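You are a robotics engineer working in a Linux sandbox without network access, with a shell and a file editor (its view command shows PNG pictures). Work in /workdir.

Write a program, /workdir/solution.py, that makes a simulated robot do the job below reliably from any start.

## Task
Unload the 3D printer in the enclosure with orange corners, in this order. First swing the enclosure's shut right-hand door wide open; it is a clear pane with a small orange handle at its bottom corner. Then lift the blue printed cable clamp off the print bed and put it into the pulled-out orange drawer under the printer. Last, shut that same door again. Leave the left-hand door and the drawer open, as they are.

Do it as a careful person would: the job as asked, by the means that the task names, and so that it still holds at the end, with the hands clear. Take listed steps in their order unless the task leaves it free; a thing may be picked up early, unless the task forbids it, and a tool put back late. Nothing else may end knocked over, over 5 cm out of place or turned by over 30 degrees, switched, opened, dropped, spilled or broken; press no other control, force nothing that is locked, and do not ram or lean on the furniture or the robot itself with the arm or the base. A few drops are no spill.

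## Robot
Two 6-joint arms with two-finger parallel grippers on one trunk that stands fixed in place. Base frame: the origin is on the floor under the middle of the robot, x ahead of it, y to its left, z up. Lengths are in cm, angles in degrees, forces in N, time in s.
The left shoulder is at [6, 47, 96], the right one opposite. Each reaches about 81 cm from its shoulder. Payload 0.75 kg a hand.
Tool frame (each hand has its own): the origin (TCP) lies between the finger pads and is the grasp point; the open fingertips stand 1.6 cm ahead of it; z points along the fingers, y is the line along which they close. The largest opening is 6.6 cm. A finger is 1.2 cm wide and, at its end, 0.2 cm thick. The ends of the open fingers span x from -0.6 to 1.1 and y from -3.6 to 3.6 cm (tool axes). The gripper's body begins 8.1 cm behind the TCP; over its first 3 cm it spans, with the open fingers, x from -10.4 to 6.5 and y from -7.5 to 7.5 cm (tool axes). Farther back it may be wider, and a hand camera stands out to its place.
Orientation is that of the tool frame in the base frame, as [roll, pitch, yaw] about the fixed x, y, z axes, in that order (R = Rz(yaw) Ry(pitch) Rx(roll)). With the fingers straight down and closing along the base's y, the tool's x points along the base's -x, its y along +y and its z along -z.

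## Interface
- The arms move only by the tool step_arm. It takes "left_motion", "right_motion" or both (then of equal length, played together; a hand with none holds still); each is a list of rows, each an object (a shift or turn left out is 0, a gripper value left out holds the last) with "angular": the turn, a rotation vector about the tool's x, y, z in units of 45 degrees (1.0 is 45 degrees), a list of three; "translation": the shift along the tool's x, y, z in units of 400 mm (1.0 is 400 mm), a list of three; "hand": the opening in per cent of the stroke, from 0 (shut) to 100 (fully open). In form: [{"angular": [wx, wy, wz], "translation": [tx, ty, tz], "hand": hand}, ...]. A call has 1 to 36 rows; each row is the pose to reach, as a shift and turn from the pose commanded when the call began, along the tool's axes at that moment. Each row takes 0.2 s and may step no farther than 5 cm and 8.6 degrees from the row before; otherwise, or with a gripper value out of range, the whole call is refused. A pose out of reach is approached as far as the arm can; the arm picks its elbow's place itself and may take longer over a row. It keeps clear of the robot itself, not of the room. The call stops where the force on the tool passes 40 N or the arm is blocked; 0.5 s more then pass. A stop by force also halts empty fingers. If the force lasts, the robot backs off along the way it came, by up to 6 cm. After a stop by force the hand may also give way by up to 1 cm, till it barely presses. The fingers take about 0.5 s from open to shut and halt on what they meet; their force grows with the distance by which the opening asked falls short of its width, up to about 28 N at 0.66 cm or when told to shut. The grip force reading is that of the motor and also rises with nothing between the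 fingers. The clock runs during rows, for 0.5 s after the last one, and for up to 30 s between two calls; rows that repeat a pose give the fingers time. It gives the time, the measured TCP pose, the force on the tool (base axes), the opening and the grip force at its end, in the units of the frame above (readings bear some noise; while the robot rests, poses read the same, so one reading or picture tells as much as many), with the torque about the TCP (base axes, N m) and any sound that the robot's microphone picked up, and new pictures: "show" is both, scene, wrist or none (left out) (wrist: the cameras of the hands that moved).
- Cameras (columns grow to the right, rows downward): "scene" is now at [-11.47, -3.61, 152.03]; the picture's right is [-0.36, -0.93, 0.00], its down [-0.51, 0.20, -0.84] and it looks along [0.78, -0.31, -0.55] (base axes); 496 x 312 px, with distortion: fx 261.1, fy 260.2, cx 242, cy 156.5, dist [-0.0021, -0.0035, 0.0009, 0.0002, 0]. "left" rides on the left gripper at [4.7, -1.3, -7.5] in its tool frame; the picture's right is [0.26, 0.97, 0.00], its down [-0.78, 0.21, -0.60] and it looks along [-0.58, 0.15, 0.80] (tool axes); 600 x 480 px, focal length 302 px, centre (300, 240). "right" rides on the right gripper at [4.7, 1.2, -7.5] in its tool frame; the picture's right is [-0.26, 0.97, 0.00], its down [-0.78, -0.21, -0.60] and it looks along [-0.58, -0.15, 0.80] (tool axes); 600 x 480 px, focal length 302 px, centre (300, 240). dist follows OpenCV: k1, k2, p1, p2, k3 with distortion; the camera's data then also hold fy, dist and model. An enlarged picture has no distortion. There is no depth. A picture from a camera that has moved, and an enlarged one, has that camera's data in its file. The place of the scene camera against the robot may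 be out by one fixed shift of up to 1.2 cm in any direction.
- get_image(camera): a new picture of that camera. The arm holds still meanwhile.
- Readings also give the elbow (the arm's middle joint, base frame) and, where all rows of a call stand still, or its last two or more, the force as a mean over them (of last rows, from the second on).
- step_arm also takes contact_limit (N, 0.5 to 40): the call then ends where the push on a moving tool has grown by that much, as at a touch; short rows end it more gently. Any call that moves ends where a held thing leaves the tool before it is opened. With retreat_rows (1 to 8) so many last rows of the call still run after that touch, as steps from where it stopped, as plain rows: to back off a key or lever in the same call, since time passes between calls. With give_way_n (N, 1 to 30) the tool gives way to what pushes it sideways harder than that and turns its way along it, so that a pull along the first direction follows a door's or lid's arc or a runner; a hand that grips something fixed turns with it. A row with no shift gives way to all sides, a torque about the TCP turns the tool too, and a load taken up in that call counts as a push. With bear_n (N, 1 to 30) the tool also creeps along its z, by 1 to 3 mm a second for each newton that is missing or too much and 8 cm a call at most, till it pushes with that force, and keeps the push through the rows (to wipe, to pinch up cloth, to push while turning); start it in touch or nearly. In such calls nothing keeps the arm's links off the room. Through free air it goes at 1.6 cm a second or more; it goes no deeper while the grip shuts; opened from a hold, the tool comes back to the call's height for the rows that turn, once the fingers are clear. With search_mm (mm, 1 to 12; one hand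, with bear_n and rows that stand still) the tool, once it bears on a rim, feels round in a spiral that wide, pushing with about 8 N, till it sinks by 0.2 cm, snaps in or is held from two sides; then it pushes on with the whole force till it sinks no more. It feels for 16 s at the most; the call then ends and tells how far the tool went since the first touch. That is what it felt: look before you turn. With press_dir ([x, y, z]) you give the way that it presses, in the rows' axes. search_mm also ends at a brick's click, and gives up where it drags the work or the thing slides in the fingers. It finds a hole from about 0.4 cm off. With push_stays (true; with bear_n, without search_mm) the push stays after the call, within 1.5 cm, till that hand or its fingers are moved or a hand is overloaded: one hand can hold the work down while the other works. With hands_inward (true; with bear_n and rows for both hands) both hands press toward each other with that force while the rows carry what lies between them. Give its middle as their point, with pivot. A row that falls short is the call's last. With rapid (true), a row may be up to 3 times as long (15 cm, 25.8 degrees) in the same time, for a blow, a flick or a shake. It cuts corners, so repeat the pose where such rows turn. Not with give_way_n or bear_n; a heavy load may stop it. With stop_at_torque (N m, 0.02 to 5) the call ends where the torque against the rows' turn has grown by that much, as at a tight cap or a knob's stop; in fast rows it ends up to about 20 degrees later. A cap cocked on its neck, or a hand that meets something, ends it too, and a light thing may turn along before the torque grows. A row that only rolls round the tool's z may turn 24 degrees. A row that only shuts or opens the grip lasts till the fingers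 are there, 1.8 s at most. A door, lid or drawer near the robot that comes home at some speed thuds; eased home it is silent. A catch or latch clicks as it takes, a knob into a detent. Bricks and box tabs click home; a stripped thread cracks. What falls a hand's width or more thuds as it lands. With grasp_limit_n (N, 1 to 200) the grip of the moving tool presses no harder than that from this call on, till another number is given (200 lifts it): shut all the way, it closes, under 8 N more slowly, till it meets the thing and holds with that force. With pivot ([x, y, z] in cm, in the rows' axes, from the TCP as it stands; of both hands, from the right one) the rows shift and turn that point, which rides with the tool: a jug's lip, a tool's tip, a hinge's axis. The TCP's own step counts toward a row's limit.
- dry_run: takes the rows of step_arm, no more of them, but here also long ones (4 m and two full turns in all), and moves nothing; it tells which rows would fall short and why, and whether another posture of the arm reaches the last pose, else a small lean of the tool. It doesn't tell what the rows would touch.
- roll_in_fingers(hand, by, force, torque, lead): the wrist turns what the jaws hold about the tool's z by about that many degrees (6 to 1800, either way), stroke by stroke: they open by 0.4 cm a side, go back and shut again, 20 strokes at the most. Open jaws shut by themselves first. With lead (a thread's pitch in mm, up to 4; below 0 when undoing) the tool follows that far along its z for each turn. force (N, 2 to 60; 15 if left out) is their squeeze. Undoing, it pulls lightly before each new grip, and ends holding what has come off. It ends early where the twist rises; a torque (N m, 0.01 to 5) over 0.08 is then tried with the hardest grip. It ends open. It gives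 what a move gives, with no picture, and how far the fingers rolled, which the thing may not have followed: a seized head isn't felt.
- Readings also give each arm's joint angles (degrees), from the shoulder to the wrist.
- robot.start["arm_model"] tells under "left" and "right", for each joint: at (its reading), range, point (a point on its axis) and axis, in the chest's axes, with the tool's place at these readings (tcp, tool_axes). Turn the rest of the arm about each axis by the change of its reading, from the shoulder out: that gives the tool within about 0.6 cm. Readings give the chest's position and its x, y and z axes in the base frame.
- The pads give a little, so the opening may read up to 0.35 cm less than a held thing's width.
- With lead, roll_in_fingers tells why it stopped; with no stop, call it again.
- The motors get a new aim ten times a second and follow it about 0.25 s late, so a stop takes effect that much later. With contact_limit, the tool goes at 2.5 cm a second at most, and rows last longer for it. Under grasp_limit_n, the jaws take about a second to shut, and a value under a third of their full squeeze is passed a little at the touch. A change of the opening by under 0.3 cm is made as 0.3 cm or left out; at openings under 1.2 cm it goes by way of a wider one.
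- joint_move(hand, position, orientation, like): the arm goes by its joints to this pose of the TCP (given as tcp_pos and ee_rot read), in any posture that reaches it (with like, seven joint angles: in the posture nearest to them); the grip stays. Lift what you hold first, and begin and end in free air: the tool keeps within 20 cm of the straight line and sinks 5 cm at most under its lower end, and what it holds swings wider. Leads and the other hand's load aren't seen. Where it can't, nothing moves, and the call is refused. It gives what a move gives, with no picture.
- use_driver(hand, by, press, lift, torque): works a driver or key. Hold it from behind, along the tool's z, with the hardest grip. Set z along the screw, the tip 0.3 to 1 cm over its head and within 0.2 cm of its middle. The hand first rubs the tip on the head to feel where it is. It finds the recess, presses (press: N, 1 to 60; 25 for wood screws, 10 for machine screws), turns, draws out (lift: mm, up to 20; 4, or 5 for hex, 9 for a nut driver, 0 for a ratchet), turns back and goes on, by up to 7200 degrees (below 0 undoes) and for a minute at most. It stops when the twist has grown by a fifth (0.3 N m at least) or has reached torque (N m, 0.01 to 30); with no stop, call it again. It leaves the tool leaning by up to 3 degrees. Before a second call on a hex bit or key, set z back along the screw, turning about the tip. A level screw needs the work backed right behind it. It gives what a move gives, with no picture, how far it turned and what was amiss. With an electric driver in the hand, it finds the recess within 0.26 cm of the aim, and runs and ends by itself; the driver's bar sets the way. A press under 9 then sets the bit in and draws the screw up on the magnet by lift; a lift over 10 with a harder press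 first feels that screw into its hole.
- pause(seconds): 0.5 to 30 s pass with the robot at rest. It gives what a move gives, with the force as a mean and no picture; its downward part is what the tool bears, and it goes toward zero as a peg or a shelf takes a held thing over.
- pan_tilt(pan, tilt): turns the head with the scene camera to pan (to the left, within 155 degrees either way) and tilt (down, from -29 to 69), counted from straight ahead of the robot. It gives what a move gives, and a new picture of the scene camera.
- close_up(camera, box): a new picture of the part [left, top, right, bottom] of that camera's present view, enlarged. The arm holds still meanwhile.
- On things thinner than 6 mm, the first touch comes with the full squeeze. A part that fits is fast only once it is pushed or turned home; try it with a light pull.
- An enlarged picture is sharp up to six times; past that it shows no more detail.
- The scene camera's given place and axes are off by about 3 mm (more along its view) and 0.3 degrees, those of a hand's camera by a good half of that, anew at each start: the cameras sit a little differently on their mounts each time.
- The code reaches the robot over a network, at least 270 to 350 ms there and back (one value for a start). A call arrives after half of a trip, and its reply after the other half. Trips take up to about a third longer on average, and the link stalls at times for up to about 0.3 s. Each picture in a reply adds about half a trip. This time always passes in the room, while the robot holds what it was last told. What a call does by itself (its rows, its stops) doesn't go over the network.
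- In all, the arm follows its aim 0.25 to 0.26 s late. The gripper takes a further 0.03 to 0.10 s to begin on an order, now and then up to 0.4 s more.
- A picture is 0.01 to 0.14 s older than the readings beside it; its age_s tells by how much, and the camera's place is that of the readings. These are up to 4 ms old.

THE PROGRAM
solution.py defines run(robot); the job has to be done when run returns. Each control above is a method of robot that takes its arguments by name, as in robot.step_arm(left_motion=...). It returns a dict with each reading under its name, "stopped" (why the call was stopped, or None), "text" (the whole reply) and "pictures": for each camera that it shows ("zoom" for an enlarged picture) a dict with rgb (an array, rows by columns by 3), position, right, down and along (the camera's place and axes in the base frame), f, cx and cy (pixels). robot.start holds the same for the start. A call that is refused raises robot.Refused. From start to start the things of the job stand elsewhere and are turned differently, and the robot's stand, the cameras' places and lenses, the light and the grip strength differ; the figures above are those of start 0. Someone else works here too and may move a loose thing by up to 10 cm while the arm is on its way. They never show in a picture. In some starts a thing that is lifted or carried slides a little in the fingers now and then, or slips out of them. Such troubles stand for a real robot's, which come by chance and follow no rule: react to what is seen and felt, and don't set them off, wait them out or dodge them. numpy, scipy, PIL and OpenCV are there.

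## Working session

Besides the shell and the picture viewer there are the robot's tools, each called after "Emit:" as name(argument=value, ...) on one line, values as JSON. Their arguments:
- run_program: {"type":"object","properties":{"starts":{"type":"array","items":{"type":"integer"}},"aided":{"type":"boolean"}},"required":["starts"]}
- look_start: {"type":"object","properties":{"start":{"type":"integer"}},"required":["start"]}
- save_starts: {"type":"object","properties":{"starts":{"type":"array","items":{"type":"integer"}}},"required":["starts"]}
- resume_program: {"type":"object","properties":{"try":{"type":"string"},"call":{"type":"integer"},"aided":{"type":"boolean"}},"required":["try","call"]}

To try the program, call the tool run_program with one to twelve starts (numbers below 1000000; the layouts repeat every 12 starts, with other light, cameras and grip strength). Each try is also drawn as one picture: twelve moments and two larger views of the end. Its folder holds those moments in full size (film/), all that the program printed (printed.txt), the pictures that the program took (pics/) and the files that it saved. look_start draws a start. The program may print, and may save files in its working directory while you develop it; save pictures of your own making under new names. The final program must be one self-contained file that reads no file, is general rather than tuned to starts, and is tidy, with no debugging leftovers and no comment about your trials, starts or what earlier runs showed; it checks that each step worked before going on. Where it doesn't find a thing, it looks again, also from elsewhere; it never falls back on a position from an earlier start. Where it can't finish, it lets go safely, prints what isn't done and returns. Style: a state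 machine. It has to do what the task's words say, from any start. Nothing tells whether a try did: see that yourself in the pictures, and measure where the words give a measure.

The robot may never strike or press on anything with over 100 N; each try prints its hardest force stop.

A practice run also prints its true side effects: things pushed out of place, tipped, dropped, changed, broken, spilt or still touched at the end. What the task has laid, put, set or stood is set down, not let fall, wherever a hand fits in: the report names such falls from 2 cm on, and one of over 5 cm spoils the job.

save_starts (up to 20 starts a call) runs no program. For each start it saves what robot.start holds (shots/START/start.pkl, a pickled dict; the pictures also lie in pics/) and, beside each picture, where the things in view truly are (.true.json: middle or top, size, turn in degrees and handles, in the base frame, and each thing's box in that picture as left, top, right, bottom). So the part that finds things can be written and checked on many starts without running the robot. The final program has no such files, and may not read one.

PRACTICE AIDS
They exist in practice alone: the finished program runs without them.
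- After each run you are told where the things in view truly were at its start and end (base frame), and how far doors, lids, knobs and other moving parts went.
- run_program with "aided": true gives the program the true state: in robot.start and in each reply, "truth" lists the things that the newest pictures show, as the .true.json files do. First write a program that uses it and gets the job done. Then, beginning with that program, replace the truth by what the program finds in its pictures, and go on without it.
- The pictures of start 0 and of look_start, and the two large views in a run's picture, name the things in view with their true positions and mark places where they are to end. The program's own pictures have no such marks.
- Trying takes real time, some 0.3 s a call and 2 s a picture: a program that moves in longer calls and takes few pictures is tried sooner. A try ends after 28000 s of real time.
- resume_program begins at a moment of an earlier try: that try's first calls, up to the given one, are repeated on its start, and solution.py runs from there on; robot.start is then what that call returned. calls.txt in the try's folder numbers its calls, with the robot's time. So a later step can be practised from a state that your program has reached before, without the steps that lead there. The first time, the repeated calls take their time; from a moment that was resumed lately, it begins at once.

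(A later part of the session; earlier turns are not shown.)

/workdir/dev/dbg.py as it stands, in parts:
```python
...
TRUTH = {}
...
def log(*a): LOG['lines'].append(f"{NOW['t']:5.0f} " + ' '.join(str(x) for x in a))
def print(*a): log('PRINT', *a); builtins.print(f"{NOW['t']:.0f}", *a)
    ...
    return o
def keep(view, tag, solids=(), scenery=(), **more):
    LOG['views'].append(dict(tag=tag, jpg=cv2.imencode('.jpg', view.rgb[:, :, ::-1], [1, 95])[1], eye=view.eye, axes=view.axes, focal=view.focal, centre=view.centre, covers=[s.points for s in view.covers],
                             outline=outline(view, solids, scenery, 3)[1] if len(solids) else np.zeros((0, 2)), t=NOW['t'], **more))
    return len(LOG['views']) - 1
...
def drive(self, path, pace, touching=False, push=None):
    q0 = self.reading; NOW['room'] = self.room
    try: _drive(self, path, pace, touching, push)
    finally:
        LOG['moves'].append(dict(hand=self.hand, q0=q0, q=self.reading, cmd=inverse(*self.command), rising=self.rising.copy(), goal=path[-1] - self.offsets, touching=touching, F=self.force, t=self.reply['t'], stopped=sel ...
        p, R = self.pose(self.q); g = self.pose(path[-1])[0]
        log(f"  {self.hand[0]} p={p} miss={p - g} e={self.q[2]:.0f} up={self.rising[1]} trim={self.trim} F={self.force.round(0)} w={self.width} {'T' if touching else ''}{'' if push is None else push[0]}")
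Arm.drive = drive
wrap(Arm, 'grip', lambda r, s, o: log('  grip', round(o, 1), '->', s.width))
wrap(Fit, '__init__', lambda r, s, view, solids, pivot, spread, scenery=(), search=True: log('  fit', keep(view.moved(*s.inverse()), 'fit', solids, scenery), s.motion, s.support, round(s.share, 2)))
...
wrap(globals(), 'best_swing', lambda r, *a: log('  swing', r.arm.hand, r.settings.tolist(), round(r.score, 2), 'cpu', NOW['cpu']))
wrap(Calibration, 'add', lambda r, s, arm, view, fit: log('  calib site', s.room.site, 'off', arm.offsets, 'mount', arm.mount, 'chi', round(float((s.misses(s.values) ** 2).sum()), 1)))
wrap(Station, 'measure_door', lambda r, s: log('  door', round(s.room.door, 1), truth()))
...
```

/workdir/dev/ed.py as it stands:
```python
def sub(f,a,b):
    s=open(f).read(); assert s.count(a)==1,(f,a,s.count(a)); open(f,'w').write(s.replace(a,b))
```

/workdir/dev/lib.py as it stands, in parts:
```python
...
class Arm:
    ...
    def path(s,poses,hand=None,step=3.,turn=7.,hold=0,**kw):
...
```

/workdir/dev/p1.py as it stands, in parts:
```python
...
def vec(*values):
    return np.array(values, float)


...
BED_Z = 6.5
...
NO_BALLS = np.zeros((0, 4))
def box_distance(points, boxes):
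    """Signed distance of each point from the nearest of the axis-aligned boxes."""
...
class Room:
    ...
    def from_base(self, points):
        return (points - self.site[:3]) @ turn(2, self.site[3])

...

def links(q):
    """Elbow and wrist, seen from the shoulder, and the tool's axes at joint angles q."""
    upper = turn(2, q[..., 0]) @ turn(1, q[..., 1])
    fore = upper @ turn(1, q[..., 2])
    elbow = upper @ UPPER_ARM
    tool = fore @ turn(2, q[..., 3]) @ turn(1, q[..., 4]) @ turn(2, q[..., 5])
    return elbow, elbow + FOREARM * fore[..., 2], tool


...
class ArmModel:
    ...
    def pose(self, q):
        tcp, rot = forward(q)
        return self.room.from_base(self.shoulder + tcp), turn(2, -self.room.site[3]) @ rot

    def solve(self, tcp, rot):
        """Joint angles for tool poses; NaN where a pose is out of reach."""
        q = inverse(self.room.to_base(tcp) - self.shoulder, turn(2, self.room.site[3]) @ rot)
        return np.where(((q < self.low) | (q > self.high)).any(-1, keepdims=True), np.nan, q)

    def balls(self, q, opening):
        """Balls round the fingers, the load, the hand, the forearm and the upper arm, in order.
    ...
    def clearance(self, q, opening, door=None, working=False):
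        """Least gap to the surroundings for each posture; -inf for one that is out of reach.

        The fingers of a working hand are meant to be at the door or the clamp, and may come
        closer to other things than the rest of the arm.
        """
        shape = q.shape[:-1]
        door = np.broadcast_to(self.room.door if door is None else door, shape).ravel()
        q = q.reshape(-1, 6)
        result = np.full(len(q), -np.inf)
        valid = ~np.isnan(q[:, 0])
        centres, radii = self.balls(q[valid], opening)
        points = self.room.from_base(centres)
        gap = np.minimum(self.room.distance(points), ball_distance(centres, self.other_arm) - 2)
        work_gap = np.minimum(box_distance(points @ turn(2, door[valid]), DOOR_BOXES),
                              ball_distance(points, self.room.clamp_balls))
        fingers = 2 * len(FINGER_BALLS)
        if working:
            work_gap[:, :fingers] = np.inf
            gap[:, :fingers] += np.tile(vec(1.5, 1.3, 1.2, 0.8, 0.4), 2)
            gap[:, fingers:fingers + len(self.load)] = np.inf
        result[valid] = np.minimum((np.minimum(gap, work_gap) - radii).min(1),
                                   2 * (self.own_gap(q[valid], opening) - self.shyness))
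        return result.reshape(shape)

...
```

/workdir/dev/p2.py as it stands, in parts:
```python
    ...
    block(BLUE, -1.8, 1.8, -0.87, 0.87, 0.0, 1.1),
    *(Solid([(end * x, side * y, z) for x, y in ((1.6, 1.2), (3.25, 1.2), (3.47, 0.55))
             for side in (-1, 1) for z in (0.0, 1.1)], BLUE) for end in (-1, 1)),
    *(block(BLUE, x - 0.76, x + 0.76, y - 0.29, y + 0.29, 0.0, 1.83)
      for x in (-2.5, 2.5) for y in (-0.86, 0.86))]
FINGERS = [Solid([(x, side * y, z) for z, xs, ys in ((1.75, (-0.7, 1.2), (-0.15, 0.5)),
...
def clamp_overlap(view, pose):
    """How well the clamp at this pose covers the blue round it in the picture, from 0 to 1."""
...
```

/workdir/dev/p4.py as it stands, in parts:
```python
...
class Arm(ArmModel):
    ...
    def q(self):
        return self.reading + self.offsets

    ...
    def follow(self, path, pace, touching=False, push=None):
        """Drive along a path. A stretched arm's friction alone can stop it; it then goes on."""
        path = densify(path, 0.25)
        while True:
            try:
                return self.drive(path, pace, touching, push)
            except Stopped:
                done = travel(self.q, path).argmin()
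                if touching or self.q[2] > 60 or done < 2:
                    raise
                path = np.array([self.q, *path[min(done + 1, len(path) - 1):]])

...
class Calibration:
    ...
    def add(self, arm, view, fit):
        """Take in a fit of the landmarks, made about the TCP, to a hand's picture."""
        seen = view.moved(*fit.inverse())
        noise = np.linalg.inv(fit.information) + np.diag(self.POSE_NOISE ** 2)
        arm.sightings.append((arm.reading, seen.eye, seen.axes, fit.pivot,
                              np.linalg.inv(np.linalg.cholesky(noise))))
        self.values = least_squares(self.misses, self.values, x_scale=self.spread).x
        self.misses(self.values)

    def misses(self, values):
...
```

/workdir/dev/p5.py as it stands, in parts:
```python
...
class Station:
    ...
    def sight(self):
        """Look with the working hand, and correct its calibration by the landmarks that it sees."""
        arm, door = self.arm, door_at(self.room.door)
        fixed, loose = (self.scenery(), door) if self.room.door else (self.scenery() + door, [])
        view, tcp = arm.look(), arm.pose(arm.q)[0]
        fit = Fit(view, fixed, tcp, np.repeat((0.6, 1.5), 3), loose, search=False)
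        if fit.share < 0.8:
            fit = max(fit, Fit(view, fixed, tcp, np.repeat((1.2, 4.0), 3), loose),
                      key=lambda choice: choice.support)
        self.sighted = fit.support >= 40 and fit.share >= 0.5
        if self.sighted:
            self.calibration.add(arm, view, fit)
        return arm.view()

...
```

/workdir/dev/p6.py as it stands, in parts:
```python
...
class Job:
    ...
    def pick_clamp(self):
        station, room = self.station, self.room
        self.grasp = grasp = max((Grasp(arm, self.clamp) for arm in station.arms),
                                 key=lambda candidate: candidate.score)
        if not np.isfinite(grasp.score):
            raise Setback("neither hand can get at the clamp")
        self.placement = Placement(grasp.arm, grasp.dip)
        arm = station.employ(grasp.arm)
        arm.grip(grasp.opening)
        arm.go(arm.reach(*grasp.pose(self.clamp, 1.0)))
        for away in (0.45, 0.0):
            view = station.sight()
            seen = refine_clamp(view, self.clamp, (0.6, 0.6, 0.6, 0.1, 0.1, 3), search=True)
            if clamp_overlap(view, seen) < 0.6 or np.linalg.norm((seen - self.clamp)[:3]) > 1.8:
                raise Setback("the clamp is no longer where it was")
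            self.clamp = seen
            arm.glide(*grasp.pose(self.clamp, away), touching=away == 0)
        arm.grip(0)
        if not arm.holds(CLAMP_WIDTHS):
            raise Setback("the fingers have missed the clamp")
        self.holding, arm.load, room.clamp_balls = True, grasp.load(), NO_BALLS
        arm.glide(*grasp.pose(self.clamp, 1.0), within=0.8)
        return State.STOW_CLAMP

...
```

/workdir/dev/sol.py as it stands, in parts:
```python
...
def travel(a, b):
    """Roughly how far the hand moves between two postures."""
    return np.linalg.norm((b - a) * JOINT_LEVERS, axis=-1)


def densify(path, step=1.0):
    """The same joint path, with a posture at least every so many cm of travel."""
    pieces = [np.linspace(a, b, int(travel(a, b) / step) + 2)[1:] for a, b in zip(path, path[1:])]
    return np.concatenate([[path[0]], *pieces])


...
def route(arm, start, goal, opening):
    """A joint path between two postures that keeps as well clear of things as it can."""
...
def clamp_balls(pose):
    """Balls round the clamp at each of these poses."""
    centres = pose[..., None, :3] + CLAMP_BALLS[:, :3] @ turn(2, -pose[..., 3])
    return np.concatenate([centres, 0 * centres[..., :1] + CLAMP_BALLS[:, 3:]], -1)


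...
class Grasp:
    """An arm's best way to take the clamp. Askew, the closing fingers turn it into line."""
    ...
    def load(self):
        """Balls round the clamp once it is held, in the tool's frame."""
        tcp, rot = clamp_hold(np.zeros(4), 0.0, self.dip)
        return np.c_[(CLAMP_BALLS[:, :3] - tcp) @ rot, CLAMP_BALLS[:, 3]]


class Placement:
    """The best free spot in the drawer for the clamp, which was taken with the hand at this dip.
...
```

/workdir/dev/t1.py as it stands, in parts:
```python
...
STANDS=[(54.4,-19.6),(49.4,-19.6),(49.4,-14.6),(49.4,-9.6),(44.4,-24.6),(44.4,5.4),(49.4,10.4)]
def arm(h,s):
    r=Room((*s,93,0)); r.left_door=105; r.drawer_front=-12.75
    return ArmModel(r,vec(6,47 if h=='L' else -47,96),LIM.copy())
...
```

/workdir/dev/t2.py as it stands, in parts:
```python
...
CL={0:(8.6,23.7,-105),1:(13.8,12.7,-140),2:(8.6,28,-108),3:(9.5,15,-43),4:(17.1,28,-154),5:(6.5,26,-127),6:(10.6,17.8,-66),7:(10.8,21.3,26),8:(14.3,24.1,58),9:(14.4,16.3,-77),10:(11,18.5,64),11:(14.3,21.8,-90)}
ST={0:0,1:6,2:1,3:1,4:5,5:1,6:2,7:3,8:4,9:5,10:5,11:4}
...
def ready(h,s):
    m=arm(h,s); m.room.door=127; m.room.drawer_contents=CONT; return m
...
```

View /workdir/tmp/a.png

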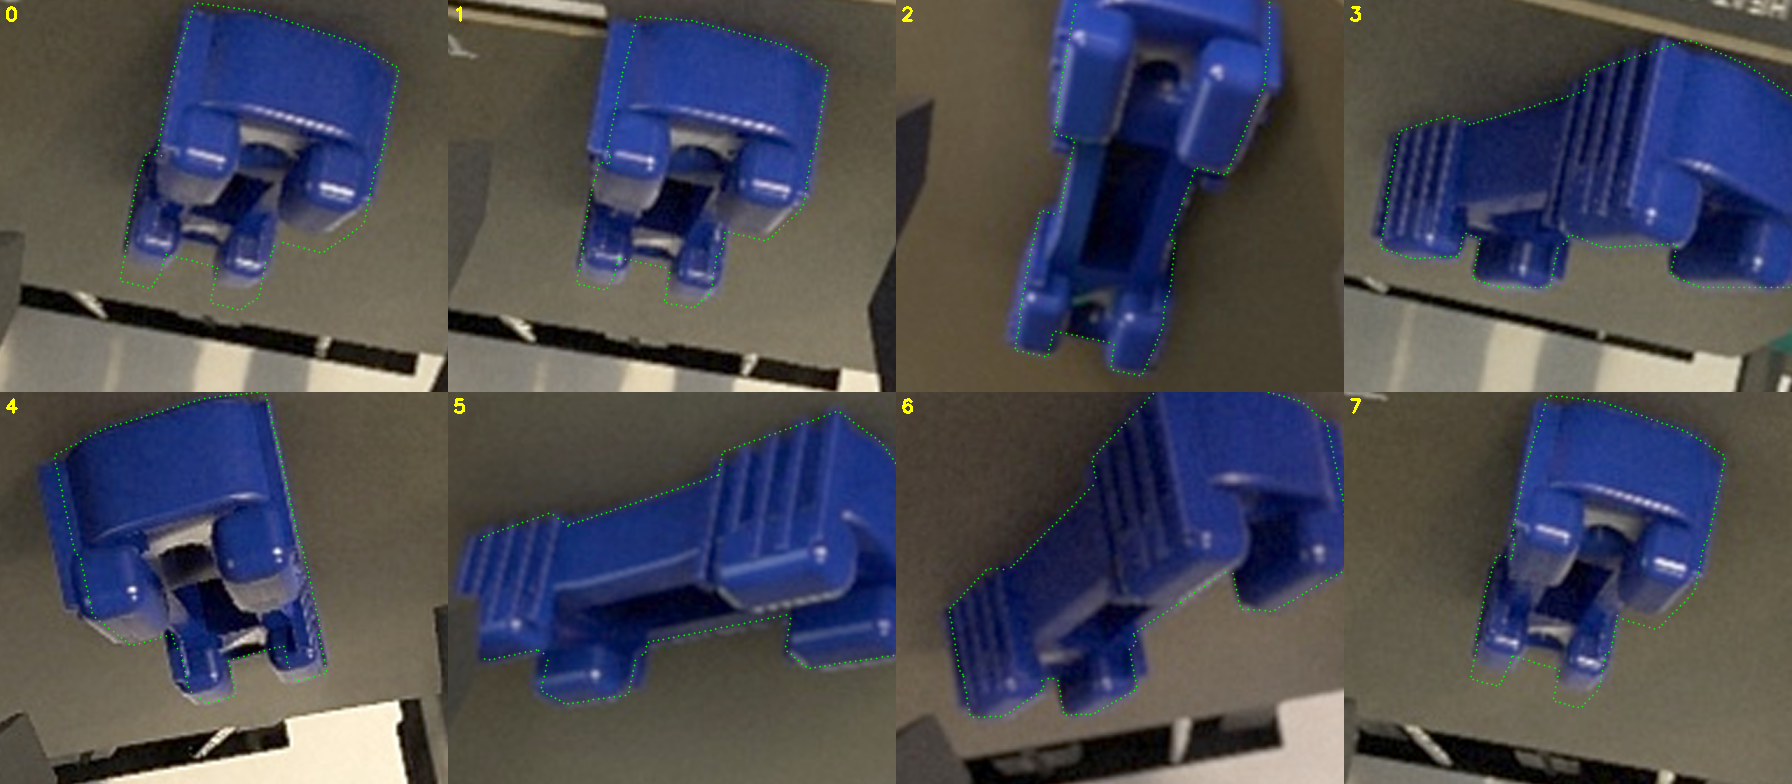

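```bash
cd /workdir/dev; python - <<'E'
from ed import sub
sub('p2.py',"((1.6, 1.2), (3.25, 1.2), (3.47, 0.55))","((1.6, 1.24), (3.25, 1.24), (3.47, 0.55))")
sub('p2.py',"""y - 0.29, y + 0.29, 0.0, 1.83)
      for x in (-2.5, 2.5) for y in (-0.86, 0.86))]""","""y - 0.3, y + 0.3, 0.0, 1.83)
      for x in (-2.5, 2.5) for y in (-0.88, 0.88))]""")
sub('p5.py',"        if fit.share < 0.8:\n","        if fit.share < (0.45 if arm.sightings else 0.8):\n")
sub('p5.py',"""        self.sighted = fit.support >= 40 and fit.share >= 0.5
        if self.sighted:
            self.calibration.add(arm, view, fit)
""","""        self.sighted = (fit.support >= 40 and fit.share >= 0.5
                        and self.calibration.add(arm, view, fit))
""")
sub('p4.py','''        """Take in a fit of the landmarks, made about the TCP, to a hand's picture."""
''','''        """Take in a fit of the landmarks to a hand's picture, unless it belies all the others."""
        cost = np.sum(self.misses(self.values) ** 2) / 2
''')
sub('p4.py','''        self.values = least_squares(self.misses, self.values, x_scale=self.spread).x
        self.misses(self.values)
''','''        result = least_squares(self.misses, self.values, x_scale=self.spread)
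        credible = result.cost < cost + 25
        if credible:
            self.values = result.x
        else:
            arm.sightings.pop()
        self.misses(self.values)
        return credible
''')
sub('p4.py','''        """Drive along a path. A stretched arm's friction alone can stop it; it then goes on."""
''','''        """Drive along a path, and go on after the stops that mean nothing.

        A stretched arm's friction alone can pass for a push, and a pane that has brushed both
        open fingers for a thing that was held.
        """
''')
sub('p4.py','''            except Stopped:
                done = travel(self.q, path).argmin()
                if touching or self.q[2] > 60 or done < 2:
                    raise
''','''            except Stopped as stop:
                done = travel(self.q, path).argmin()
                if "left the tool" in str(stop):
                    harmless = self.opening > 0
                else:
                    harmless = "force" in str(stop) and not touching and self.q[2] < 60
                if not harmless or done < 2:
                    raise
''')
sub('p6.py',"clamp_overlap(view, seen) < 0.6","clamp_overlap(view, seen) < 0.5")
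# corridor
sub('p1.py','''

def links(q):''','''
    def shelter(self, points):
        """How far points lie inside the space low over the table and the drawer."""
        return -box_distance(points, [(0.0, 50, -2, 46, -5, 17),
                                      (self.drawer_front + 1, 8, 4.0, 20.6, -15, 17)])


def links(q):''')
sub('p1.py','''        result[valid] = np.minimum((np.minimum''','''        elif len(self.load):    # what is carried stays where it could be taken up again if it fell
            middle = points[:, fingers:fingers + len(self.load)].mean(1)
            gap[:, 0] = np.minimum(gap[:, 0], self.room.shelter(middle) + 2)
        result[valid] = np.minimum((np.minimum''')
sub('dbg.py',"""{'' if push is None else push[0]}")""","""{'' if push is None else round(float(np.linalg.norm(push)), 1)}" + changes())""")
sub('dbg.py',"def keep(","""SEEN = {}
def changes():
    o = ''
    for name, t in TRUTH.items():
        if name in ('orange enclosure right door', 'blue cable clamp'): continue
        now = np.array(t['now'] if 'now' in t else t['centre'], float)
        if name in SEEN and np.abs(now - SEEN[name]).max() > (0.03 if 'now' in t else .15): o += f' MOVED {name} {SEEN[name]} -> {now}'; SEEN[name] = now
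        SEEN.setdefault(name, now)
    return o
def keep(""")
sub('dbg.py',"log('  grip', round(o, 1), '->', s.width)","log('  grip', round(o, 1), '->', s.width, changes())")
sub('dbg.py',"log('  calib site',","log('  calib' + ('' if r else ' REJECTED'), 'site',")
E
./build.sh dbg.py; cat > t14.py <<'E'
from t2 import *
from multiprocessing import Pool
def one(n):
    x,y,yaw=CL[n]; s=STANDS[ST[n]]; c=vec(x,y,BED_Z,yaw+90); gs=[]
    for h in 'LR':
        m=ready(h,s); m.room.clamp_balls=clamp_balls(c); gs.append(Grasp(m,c))
    g=max(gs,key=lambda g:g.score); m=g.arm; p=Placement(m,g.dip); m.room.clamp_balls=NO_BALLS; m.load=g.load()
    a,b=m.solve(*g.pose(c,1.)),m.solve(*p.pose(1,6.5)); t=time.time(); r=densify(route(m,a,b,0)); P=m.balls(r,0)[0][:,10:14].mean(1); P=m.room.from_base(P)
    k=np.abs(P[:,0]).argmin()
    return f'{n} spot {p.spot} dip {g.dip:.0f}->{p.dip:.0f} gap {p.gap:.1f} route {len(r)} gaps {m.clearance(r,0).min():.1f} ends {m.clearance(r[[0,-1]],0)} cross {P[k]} top {P[:,2].max():.1f} shelter {m.room.shelter(P).min():.1f} cpu {time.time()-t:.1f}'
print('\n'.join(Pool(2).map(one,list(CL))))
E
python t14.py
```

```text
0 spot [ -6.2  12.8  -9.9 -72. ] dip 40->56 gap 1.1 route 31 gaps 2.5 ends [2.5 3.3] cross [ 0.1 16.4 11.2] top 12.0 shelter 2.4 cpu 0.1
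1 spot [ -6.2  12.8  -9.9 -72. ] dip 56->56 gap 1.1 route 69 gaps 2.9 ends [4.7 2.9] cross [ 0.1 13.8 10.2] top 12.7 shelter 4.1 cpu 0.1
2 spot [ -6.2  12.8  -9.9 -72. ] dip 24->56 gap 1.1 route 104 gaps 1.6 ends [3.1 1.6] cross [ 0.2  9.8 11.4] top 11.5 shelter 3.4 cpu 0.5
3 spot [-6.2 15.  -9.9 64. ] dip 52->68 gap 1.4 route 47 gaps 2.3 ends [2.3 3.2] cross [ 0.1 16.4 11.6] top 12.4 shelter 2.6 cpu 0.2
4 spot [-6.2 15.  -9.9 64. ] dip 68->68 gap 1.4 route 94 gaps 1.7 ends [1.7 3.1] cross [-0.  12.6 11.9] top 15.3 shelter 1.7 cpu 0.3
5 spot [ -6.2  12.8  -9.9 -72. ] dip 28->56 gap 1.1 route 62 gaps 1.6 ends [3.  1.6] cross [-0.1 14.2 10.8] top 12.4 shelter 1.8 cpu 0.2
6 spot [-6.2 15.  -9.9 64. ] dip 36->68 gap 1.4 route 68 gaps 2.7 ends [2.7 3. ] cross [-0.  17.7 12.4] top 12.5 shelter 2.8 cpu 0.1
7 spot [ -6.2  12.8  -9.9 -72. ] dip 56->56 gap 1.1 route 52 gaps 2.0 ends [2.  2.9] cross [ 0.1  9.1 10.4] top 13.0 shelter 3.2 cpu 0.1
8 spot [ -6.2  12.   -9.9 -72. ] dip 40->56 gap 1.1 route 83 gaps 3.2 ends [4.2 3.4] cross [-0.1 18.  11.9] top 13.5 shelter 1.7 cpu 0.3
9 spot [-6.2 15.  -9.9 64. ] dip 56->68 gap 1.4 route 87 gaps 3.1 ends [4.7 3.1] cross [ 0.1 13.7 11.4] top 13.2 shelter 3.8 cpu 0.4
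10 spot [-6.2 15.  -9.9 64. ] dip 56->68 gap 1.4 route 89 gaps 3.1 ends [4.7 3.1] cross [-0.  14.8 12.2] top 14.0 shelter 3.0 cpu 0.2
11 spot [ -6.2  12.   -9.9 -72. ] dip 40->56 gap 1.1 route 77 gaps 3.2 ends [4.2 3.4] cross [ 0.  18.5 11.2] top 12.7 shelter 1.7 cpu 0.3
```

```bash
cd /workdir; ls; ls dev; wc -l dev/p[1-9].py; cat dev/build.sh
```

```text
dev
pics
runs
shots
solution.py
start0
tmp
ba.pkl
build.sh
c1.py
d1.py
d2.py
d3.py
d4.py
dbg.py
e1.py
e2.py
e3.py
e4.py
e5.py
e6.py
e7.py
ed.py
f1.py
fits.pkl
g0.py
g1.py
g2.py
g3.py
g4.py
g5.py
g6.py
lib.py
mk.sh
model.py
old_p1.py
old_p5.py
p1.py
p2.py
p3.py
p4.py
p5.py
p6.py
sheet.py
show.py
sol.py
t1.py
t10.py
t11.py
t12.py
t13.py
t14.py
t2.py
t3.py
t4.py
t5.py
t6.py
t7.py
t8.py
t9.py
vis.py
  283 dev/p1.py
  394 dev/p2.py
  271 dev/p3.py
  296 dev/p4.py
  118 dev/p5.py
  260 dev/p6.py
 1622 total
#!/bin/bash
cd /workdir/dev; cat $(ls p[1-9].py) > sol.py; cat sol.py "$@" > ../solution.py
```

```bash
cd /workdir/dev; cat p6.py
```

```text
# -------------------------------------------------------------------------------------- the job

SHUT_WITHIN, HANDOVER, WIDE_OPEN = 1.2, 60.0, 128.0     # angles of the door
HANDLE_WIDTHS, CLAMP_WIDTHS = (0.35, 2.2), (1.2, 4.4)   # what the gripper reads when it holds them


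class State(enum.Enum):
    SURVEY = enum.auto()
    CHOOSE_STEP = enum.auto()
    PULL_DOOR = enum.auto()
    WIDEN_DOOR = enum.auto()
    FIND_CLAMP = enum.auto()
    PICK_CLAMP = enum.auto()
    STOW_CLAMP = enum.auto()
    SWING_BACK = enum.auto()
    PRESS_HOME = enum.auto()
    RECOVER = enum.auto()
    GIVE_UP = enum.auto()
    DONE = enum.auto()


class Job:
    """The state machine. Each state is a method that does its step and gives the next state."""

    MOST_VISITS = {State.SURVEY: 3, State.PULL_DOOR: 5, State.WIDEN_DOOR: 4, State.FIND_CLAMP: 10,
                   State.PICK_CLAMP: 7, State.STOW_CLAMP: 6, State.SWING_BACK: 4,
                   State.PRESS_HOME: 5, State.RECOVER: 14}

    def __init__(self, robot):
        self.robot, self.station, self.room = robot, None, None
        self.visits = collections.Counter()
        self.opened = self.stowed = self.holding = False
        self.clamp = self.grasp = self.placement = None

    def step(self, state):
        self.visits[state] += 1
        if self.visits[state] > self.MOST_VISITS.get(state, np.inf):
            return State.GIVE_UP
        try:
            return getattr(self, state.name.lower())()
        except (Setback, self.robot.Refused) as trouble:
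            print(f"Setback in {state.name}: {trouble}")
            return State.RECOVER if self.station else State.SURVEY

    def survey(self):
        self.station = Station(self.robot)
        self.room = self.station.room
        return State.CHOOSE_STEP

    def choose_step(self):
        door = self.room.door
        if self.stowed:
            if door > 0:
                return State.SWING_BACK if door > HANDOVER + 15 else State.PRESS_HOME
            self.station.rest(self.station.arm)
            print("Done: the clamp is in the drawer and the door is shut.")
            return State.DONE
        if door < (WIDE_OPEN - 8 if self.visits[State.WIDEN_DOOR] < 2 else 100):
            return State.PULL_DOOR if door < HANDOVER - 15 else State.WIDEN_DOOR
        self.opened = True
        return State.FIND_CLAMP

    # The door

    def approach_door(self, hold, end, opening):
        """Plan a swing, and bring the hand to where it stands off the door."""
        swing = best_swing(self.station.arms, hold, self.room.door, end)
        arm = self.station.employ(swing.arm)
        arm.grip(opening)
        arm.go(arm.reach(*swing.pose(self.room.door, 1.0)))
        return arm, swing

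    def swing_door(self, swing, end, pace):
        arm, start = swing.arm, self.room.door
        arc = arm.reach(*swing.pose(np.linspace(start, end, int(abs(end - start) / 3) + 2)[1:]))
        try:
            arm.follow([arm.q, *arc], pace, touching=True)
        finally:
            self.room.door = swing.hold.angle(*arm.pose(arm.q))

    def leave_door(self, swing):
        swing.arm.grip(swing.hold.opening)
        swing.arm.glide(*swing.pose(self.room.door, 1.0), pace=1.5, within=0.8)

    def pull_door(self):
        """Pinch the handle, draw the door out of its catch and swing it half open."""
        station, room = self.station, self.room
        arm, swing = self.approach_door(PINCH, HANDOVER, 4.0)
        for away, opening in ((0.4, 4.0), (0.0, 2.6)):
            view = station.sight()
            if room.door > 0:
                room.door = refine_door(view, room.door, station.scenery())
            elif not station.sighted:
                raise Setback("the hand's camera does not make out the handle")
            arm.grip(opening)
            arm.glide(*swing.pose(room.door, away))
        arm.grip(0)
        if not arm.holds(HANDLE_WIDTHS):
            raise Setback("the fingers have missed the handle")
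        if room.door < 3:
            self.undo_catch(arm)
        self.swing_door(swing, HANDOVER, 1.2)
        if not arm.holds(HANDLE_WIDTHS):
            raise Setback("the handle has slipped out of the fingers")
        self.leave_door(swing)
        station.measure_door()
        return State.CHOOSE_STEP

    def undo_catch(self, arm):
        """Pull harder and harder until the door gives."""
        start = PINCH.angle(*arm.pose(arm.q))
        for force in np.arange(6, 36, 2.5):
            arm.bear(arm.q, -force)
            gained = PINCH.angle(*arm.pose(arm.q)) - start
            if gained > 2.6:
                self.room.door += gained
                return
        raise Setback("the door's catch does not give")

    def lead_door(self, end):
        """Take the pane's free edge loosely between the fingers and walk it round."""
        arm, swing = self.approach_door(CAGE, end, FULL_OPENING)
        arm.glide(*swing.pose(self.room.door), pace=1.5, within=0.8)
        arm.grip(2.8)
        self.swing_door(swing, end, 2.0)
        self.leave_door(swing)

    def widen_door(self):
        self.lead_door(WIDE_OPEN)
        self.station.rest(self.station.arm)
        self.station.measure_door()
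        return State.CHOOSE_STEP

    def swing_back(self):
        self.lead_door(HANDOVER - 5)
        self.station.measure_door()
        return State.CHOOSE_STEP

    def press_home(self):
        """Push the door to with the fingertips, then press harder and harder until it clicks."""
        arm, swing = self.approach_door(PUSH, 0.0, 0.0)
        arm.glide(*swing.pose(self.room.door, 0.3), pace=1.5, within=0.8)
        if self.room.door > 10:
            self.swing_door(swing, 8.0, 2.0)
        clicks, home = arm.clicks, arm.reach(*swing.pose(0.0))
        self.swing_door(swing, 1.0, 0.5)
        for force in range(4, 35, 3):
            if arm.clicks > clicks:
                break
            arm.bear(home, force)
        self.room.door = 0.0
        self.leave_door(swing)
        self.station.rest(arm)
        self.station.measure_door()
        return State.CHOOSE_STEP

    # The clamp

    def find_clamp(self):
        self.room.clamp_balls = NO_BALLS
        self.station.rest(self.station.arm)
        self.clamp = self.station.find_clamp()
        self.stowed = self.clamp[2] < DRAWER_FLOOR_Z + 2
        if self.stowed:
            return State.CHOOSE_STEP
        self.room.clamp_balls = clamp_balls(self.clamp)
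        self.station.measure_drawer()
        return State.PICK_CLAMP

    def pick_clamp(self):
        station, room = self.station, self.room
        self.grasp = grasp = max((Grasp(arm, self.clamp) for arm in station.arms),
                                 key=lambda candidate: candidate.score)
        if not np.isfinite(grasp.score):
            raise Setback("neither hand can get at the clamp")
        self.placement = Placement(grasp.arm, grasp.dip)
        arm = station.employ(grasp.arm)
        arm.grip(grasp.opening)
        arm.go(arm.reach(*grasp.pose(self.clamp, 1.0)))
        for away in (0.45, 0.0):
            view = station.sight()
            seen = refine_clamp(view, self.clamp, (0.6, 0.6, 0.6, 0.1, 0.1, 3), search=True)
            if clamp_overlap(view, seen) < 0.5 or np.linalg.norm((seen - self.clamp)[:3]) > 1.8:
                raise Setback("the clamp is no longer where it was")
            self.clamp = seen
            arm.glide(*grasp.pose(self.clamp, away), touching=away == 0)
        arm.grip(0)
        if not arm.holds(CLAMP_WIDTHS):
            raise Setback("the fingers have missed the clamp")
        self.holding, arm.load, room.clamp_balls = True, grasp.load(), NO_BALLS
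        arm.glide(*grasp.pose(self.clamp, 1.0), within=0.8)
        return State.STOW_CLAMP

    def check_grip(self):
        if not self.station.arm.holds(CLAMP_WIDTHS):
            raise Setback("the clamp has slipped out of the fingers")

    def stow_clamp(self):
        """Carry the clamp over the drawer, lower it on to the floor and let go."""
        arm, placement = self.station.arm, self.placement
        self.check_grip()
        arm.go(arm.reach(*placement.pose(1, 6.5)))
        self.check_grip()
        self.station.sight()
        arm.glide(*placement.pose(1, 6.5))
        arm.glide(*placement.pose(1, 1.0))
        self.check_grip()
        arc = [arm.reach(*placement.pose(tilted)) for tilted in np.linspace(1, 0, 5)]
        arm.follow([arm.q, *arc], 0.6, touching=True)
        self.let_go(max(RELEASE_OPENING, arm.width + 1.2))
        arm.glide(*placement.pose(0, 6.5), within=0.8)
        return State.FIND_CLAMP

    def let_go(self, opening):
        self.station.arm.grip(opening)
        self.holding, self.station.arm.load = False, NO_BALLS

    # Trouble

    def back_off(self):
        """Open the fingers a little and draw them back out of whatever they are at."""
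        arm = self.station.arm
        self.let_go(min(max(arm.opening, arm.width + 1.5), FULL_OPENING))
        if arm.clearance(arm.q[None], arm.opening)[0] < 1.5:
            tcp, rot = arm.pose(arm.q)
            arm.glide(tcp - 4 * rot[:, 2] + UP, rot, touching=True)

    def recover(self):
        if self.holding and self.station.arm.holds(CLAMP_WIDTHS):
            return State.STOW_CLAMP
        self.back_off()
        self.station.measure_door()
        if self.station.rest(self.station.arm):
            self.station.measure_door()
        return State.CHOOSE_STEP

    def give_up(self):
        """Set down what is held, take the hand clear and say what is left undone."""
        if self.station:
            for action in (self.put_back, self.back_off, lambda: self.station.rest(self.station.arm)):
                with contextlib.suppress(Setback, self.robot.Refused):
                    action()
        steps = (("opening the door wide", self.opened), ("stowing the clamp", self.stowed),
                 ("shutting the door", False))
        print("Not done:", ", ".join(step for step, done in steps if not done))
        return State.DONE

    def put_back(self):
        if self.holding:
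            arm = self.station.arm
            arm.go(arm.reach(*self.grasp.pose(self.clamp, 1.0)))
            arm.glide(*self.grasp.pose(self.clamp), touching=True)


def run(robot):
    job, state = Job(robot), State.SURVEY
    while state is not State.DONE:
        state = job.step(state)
```

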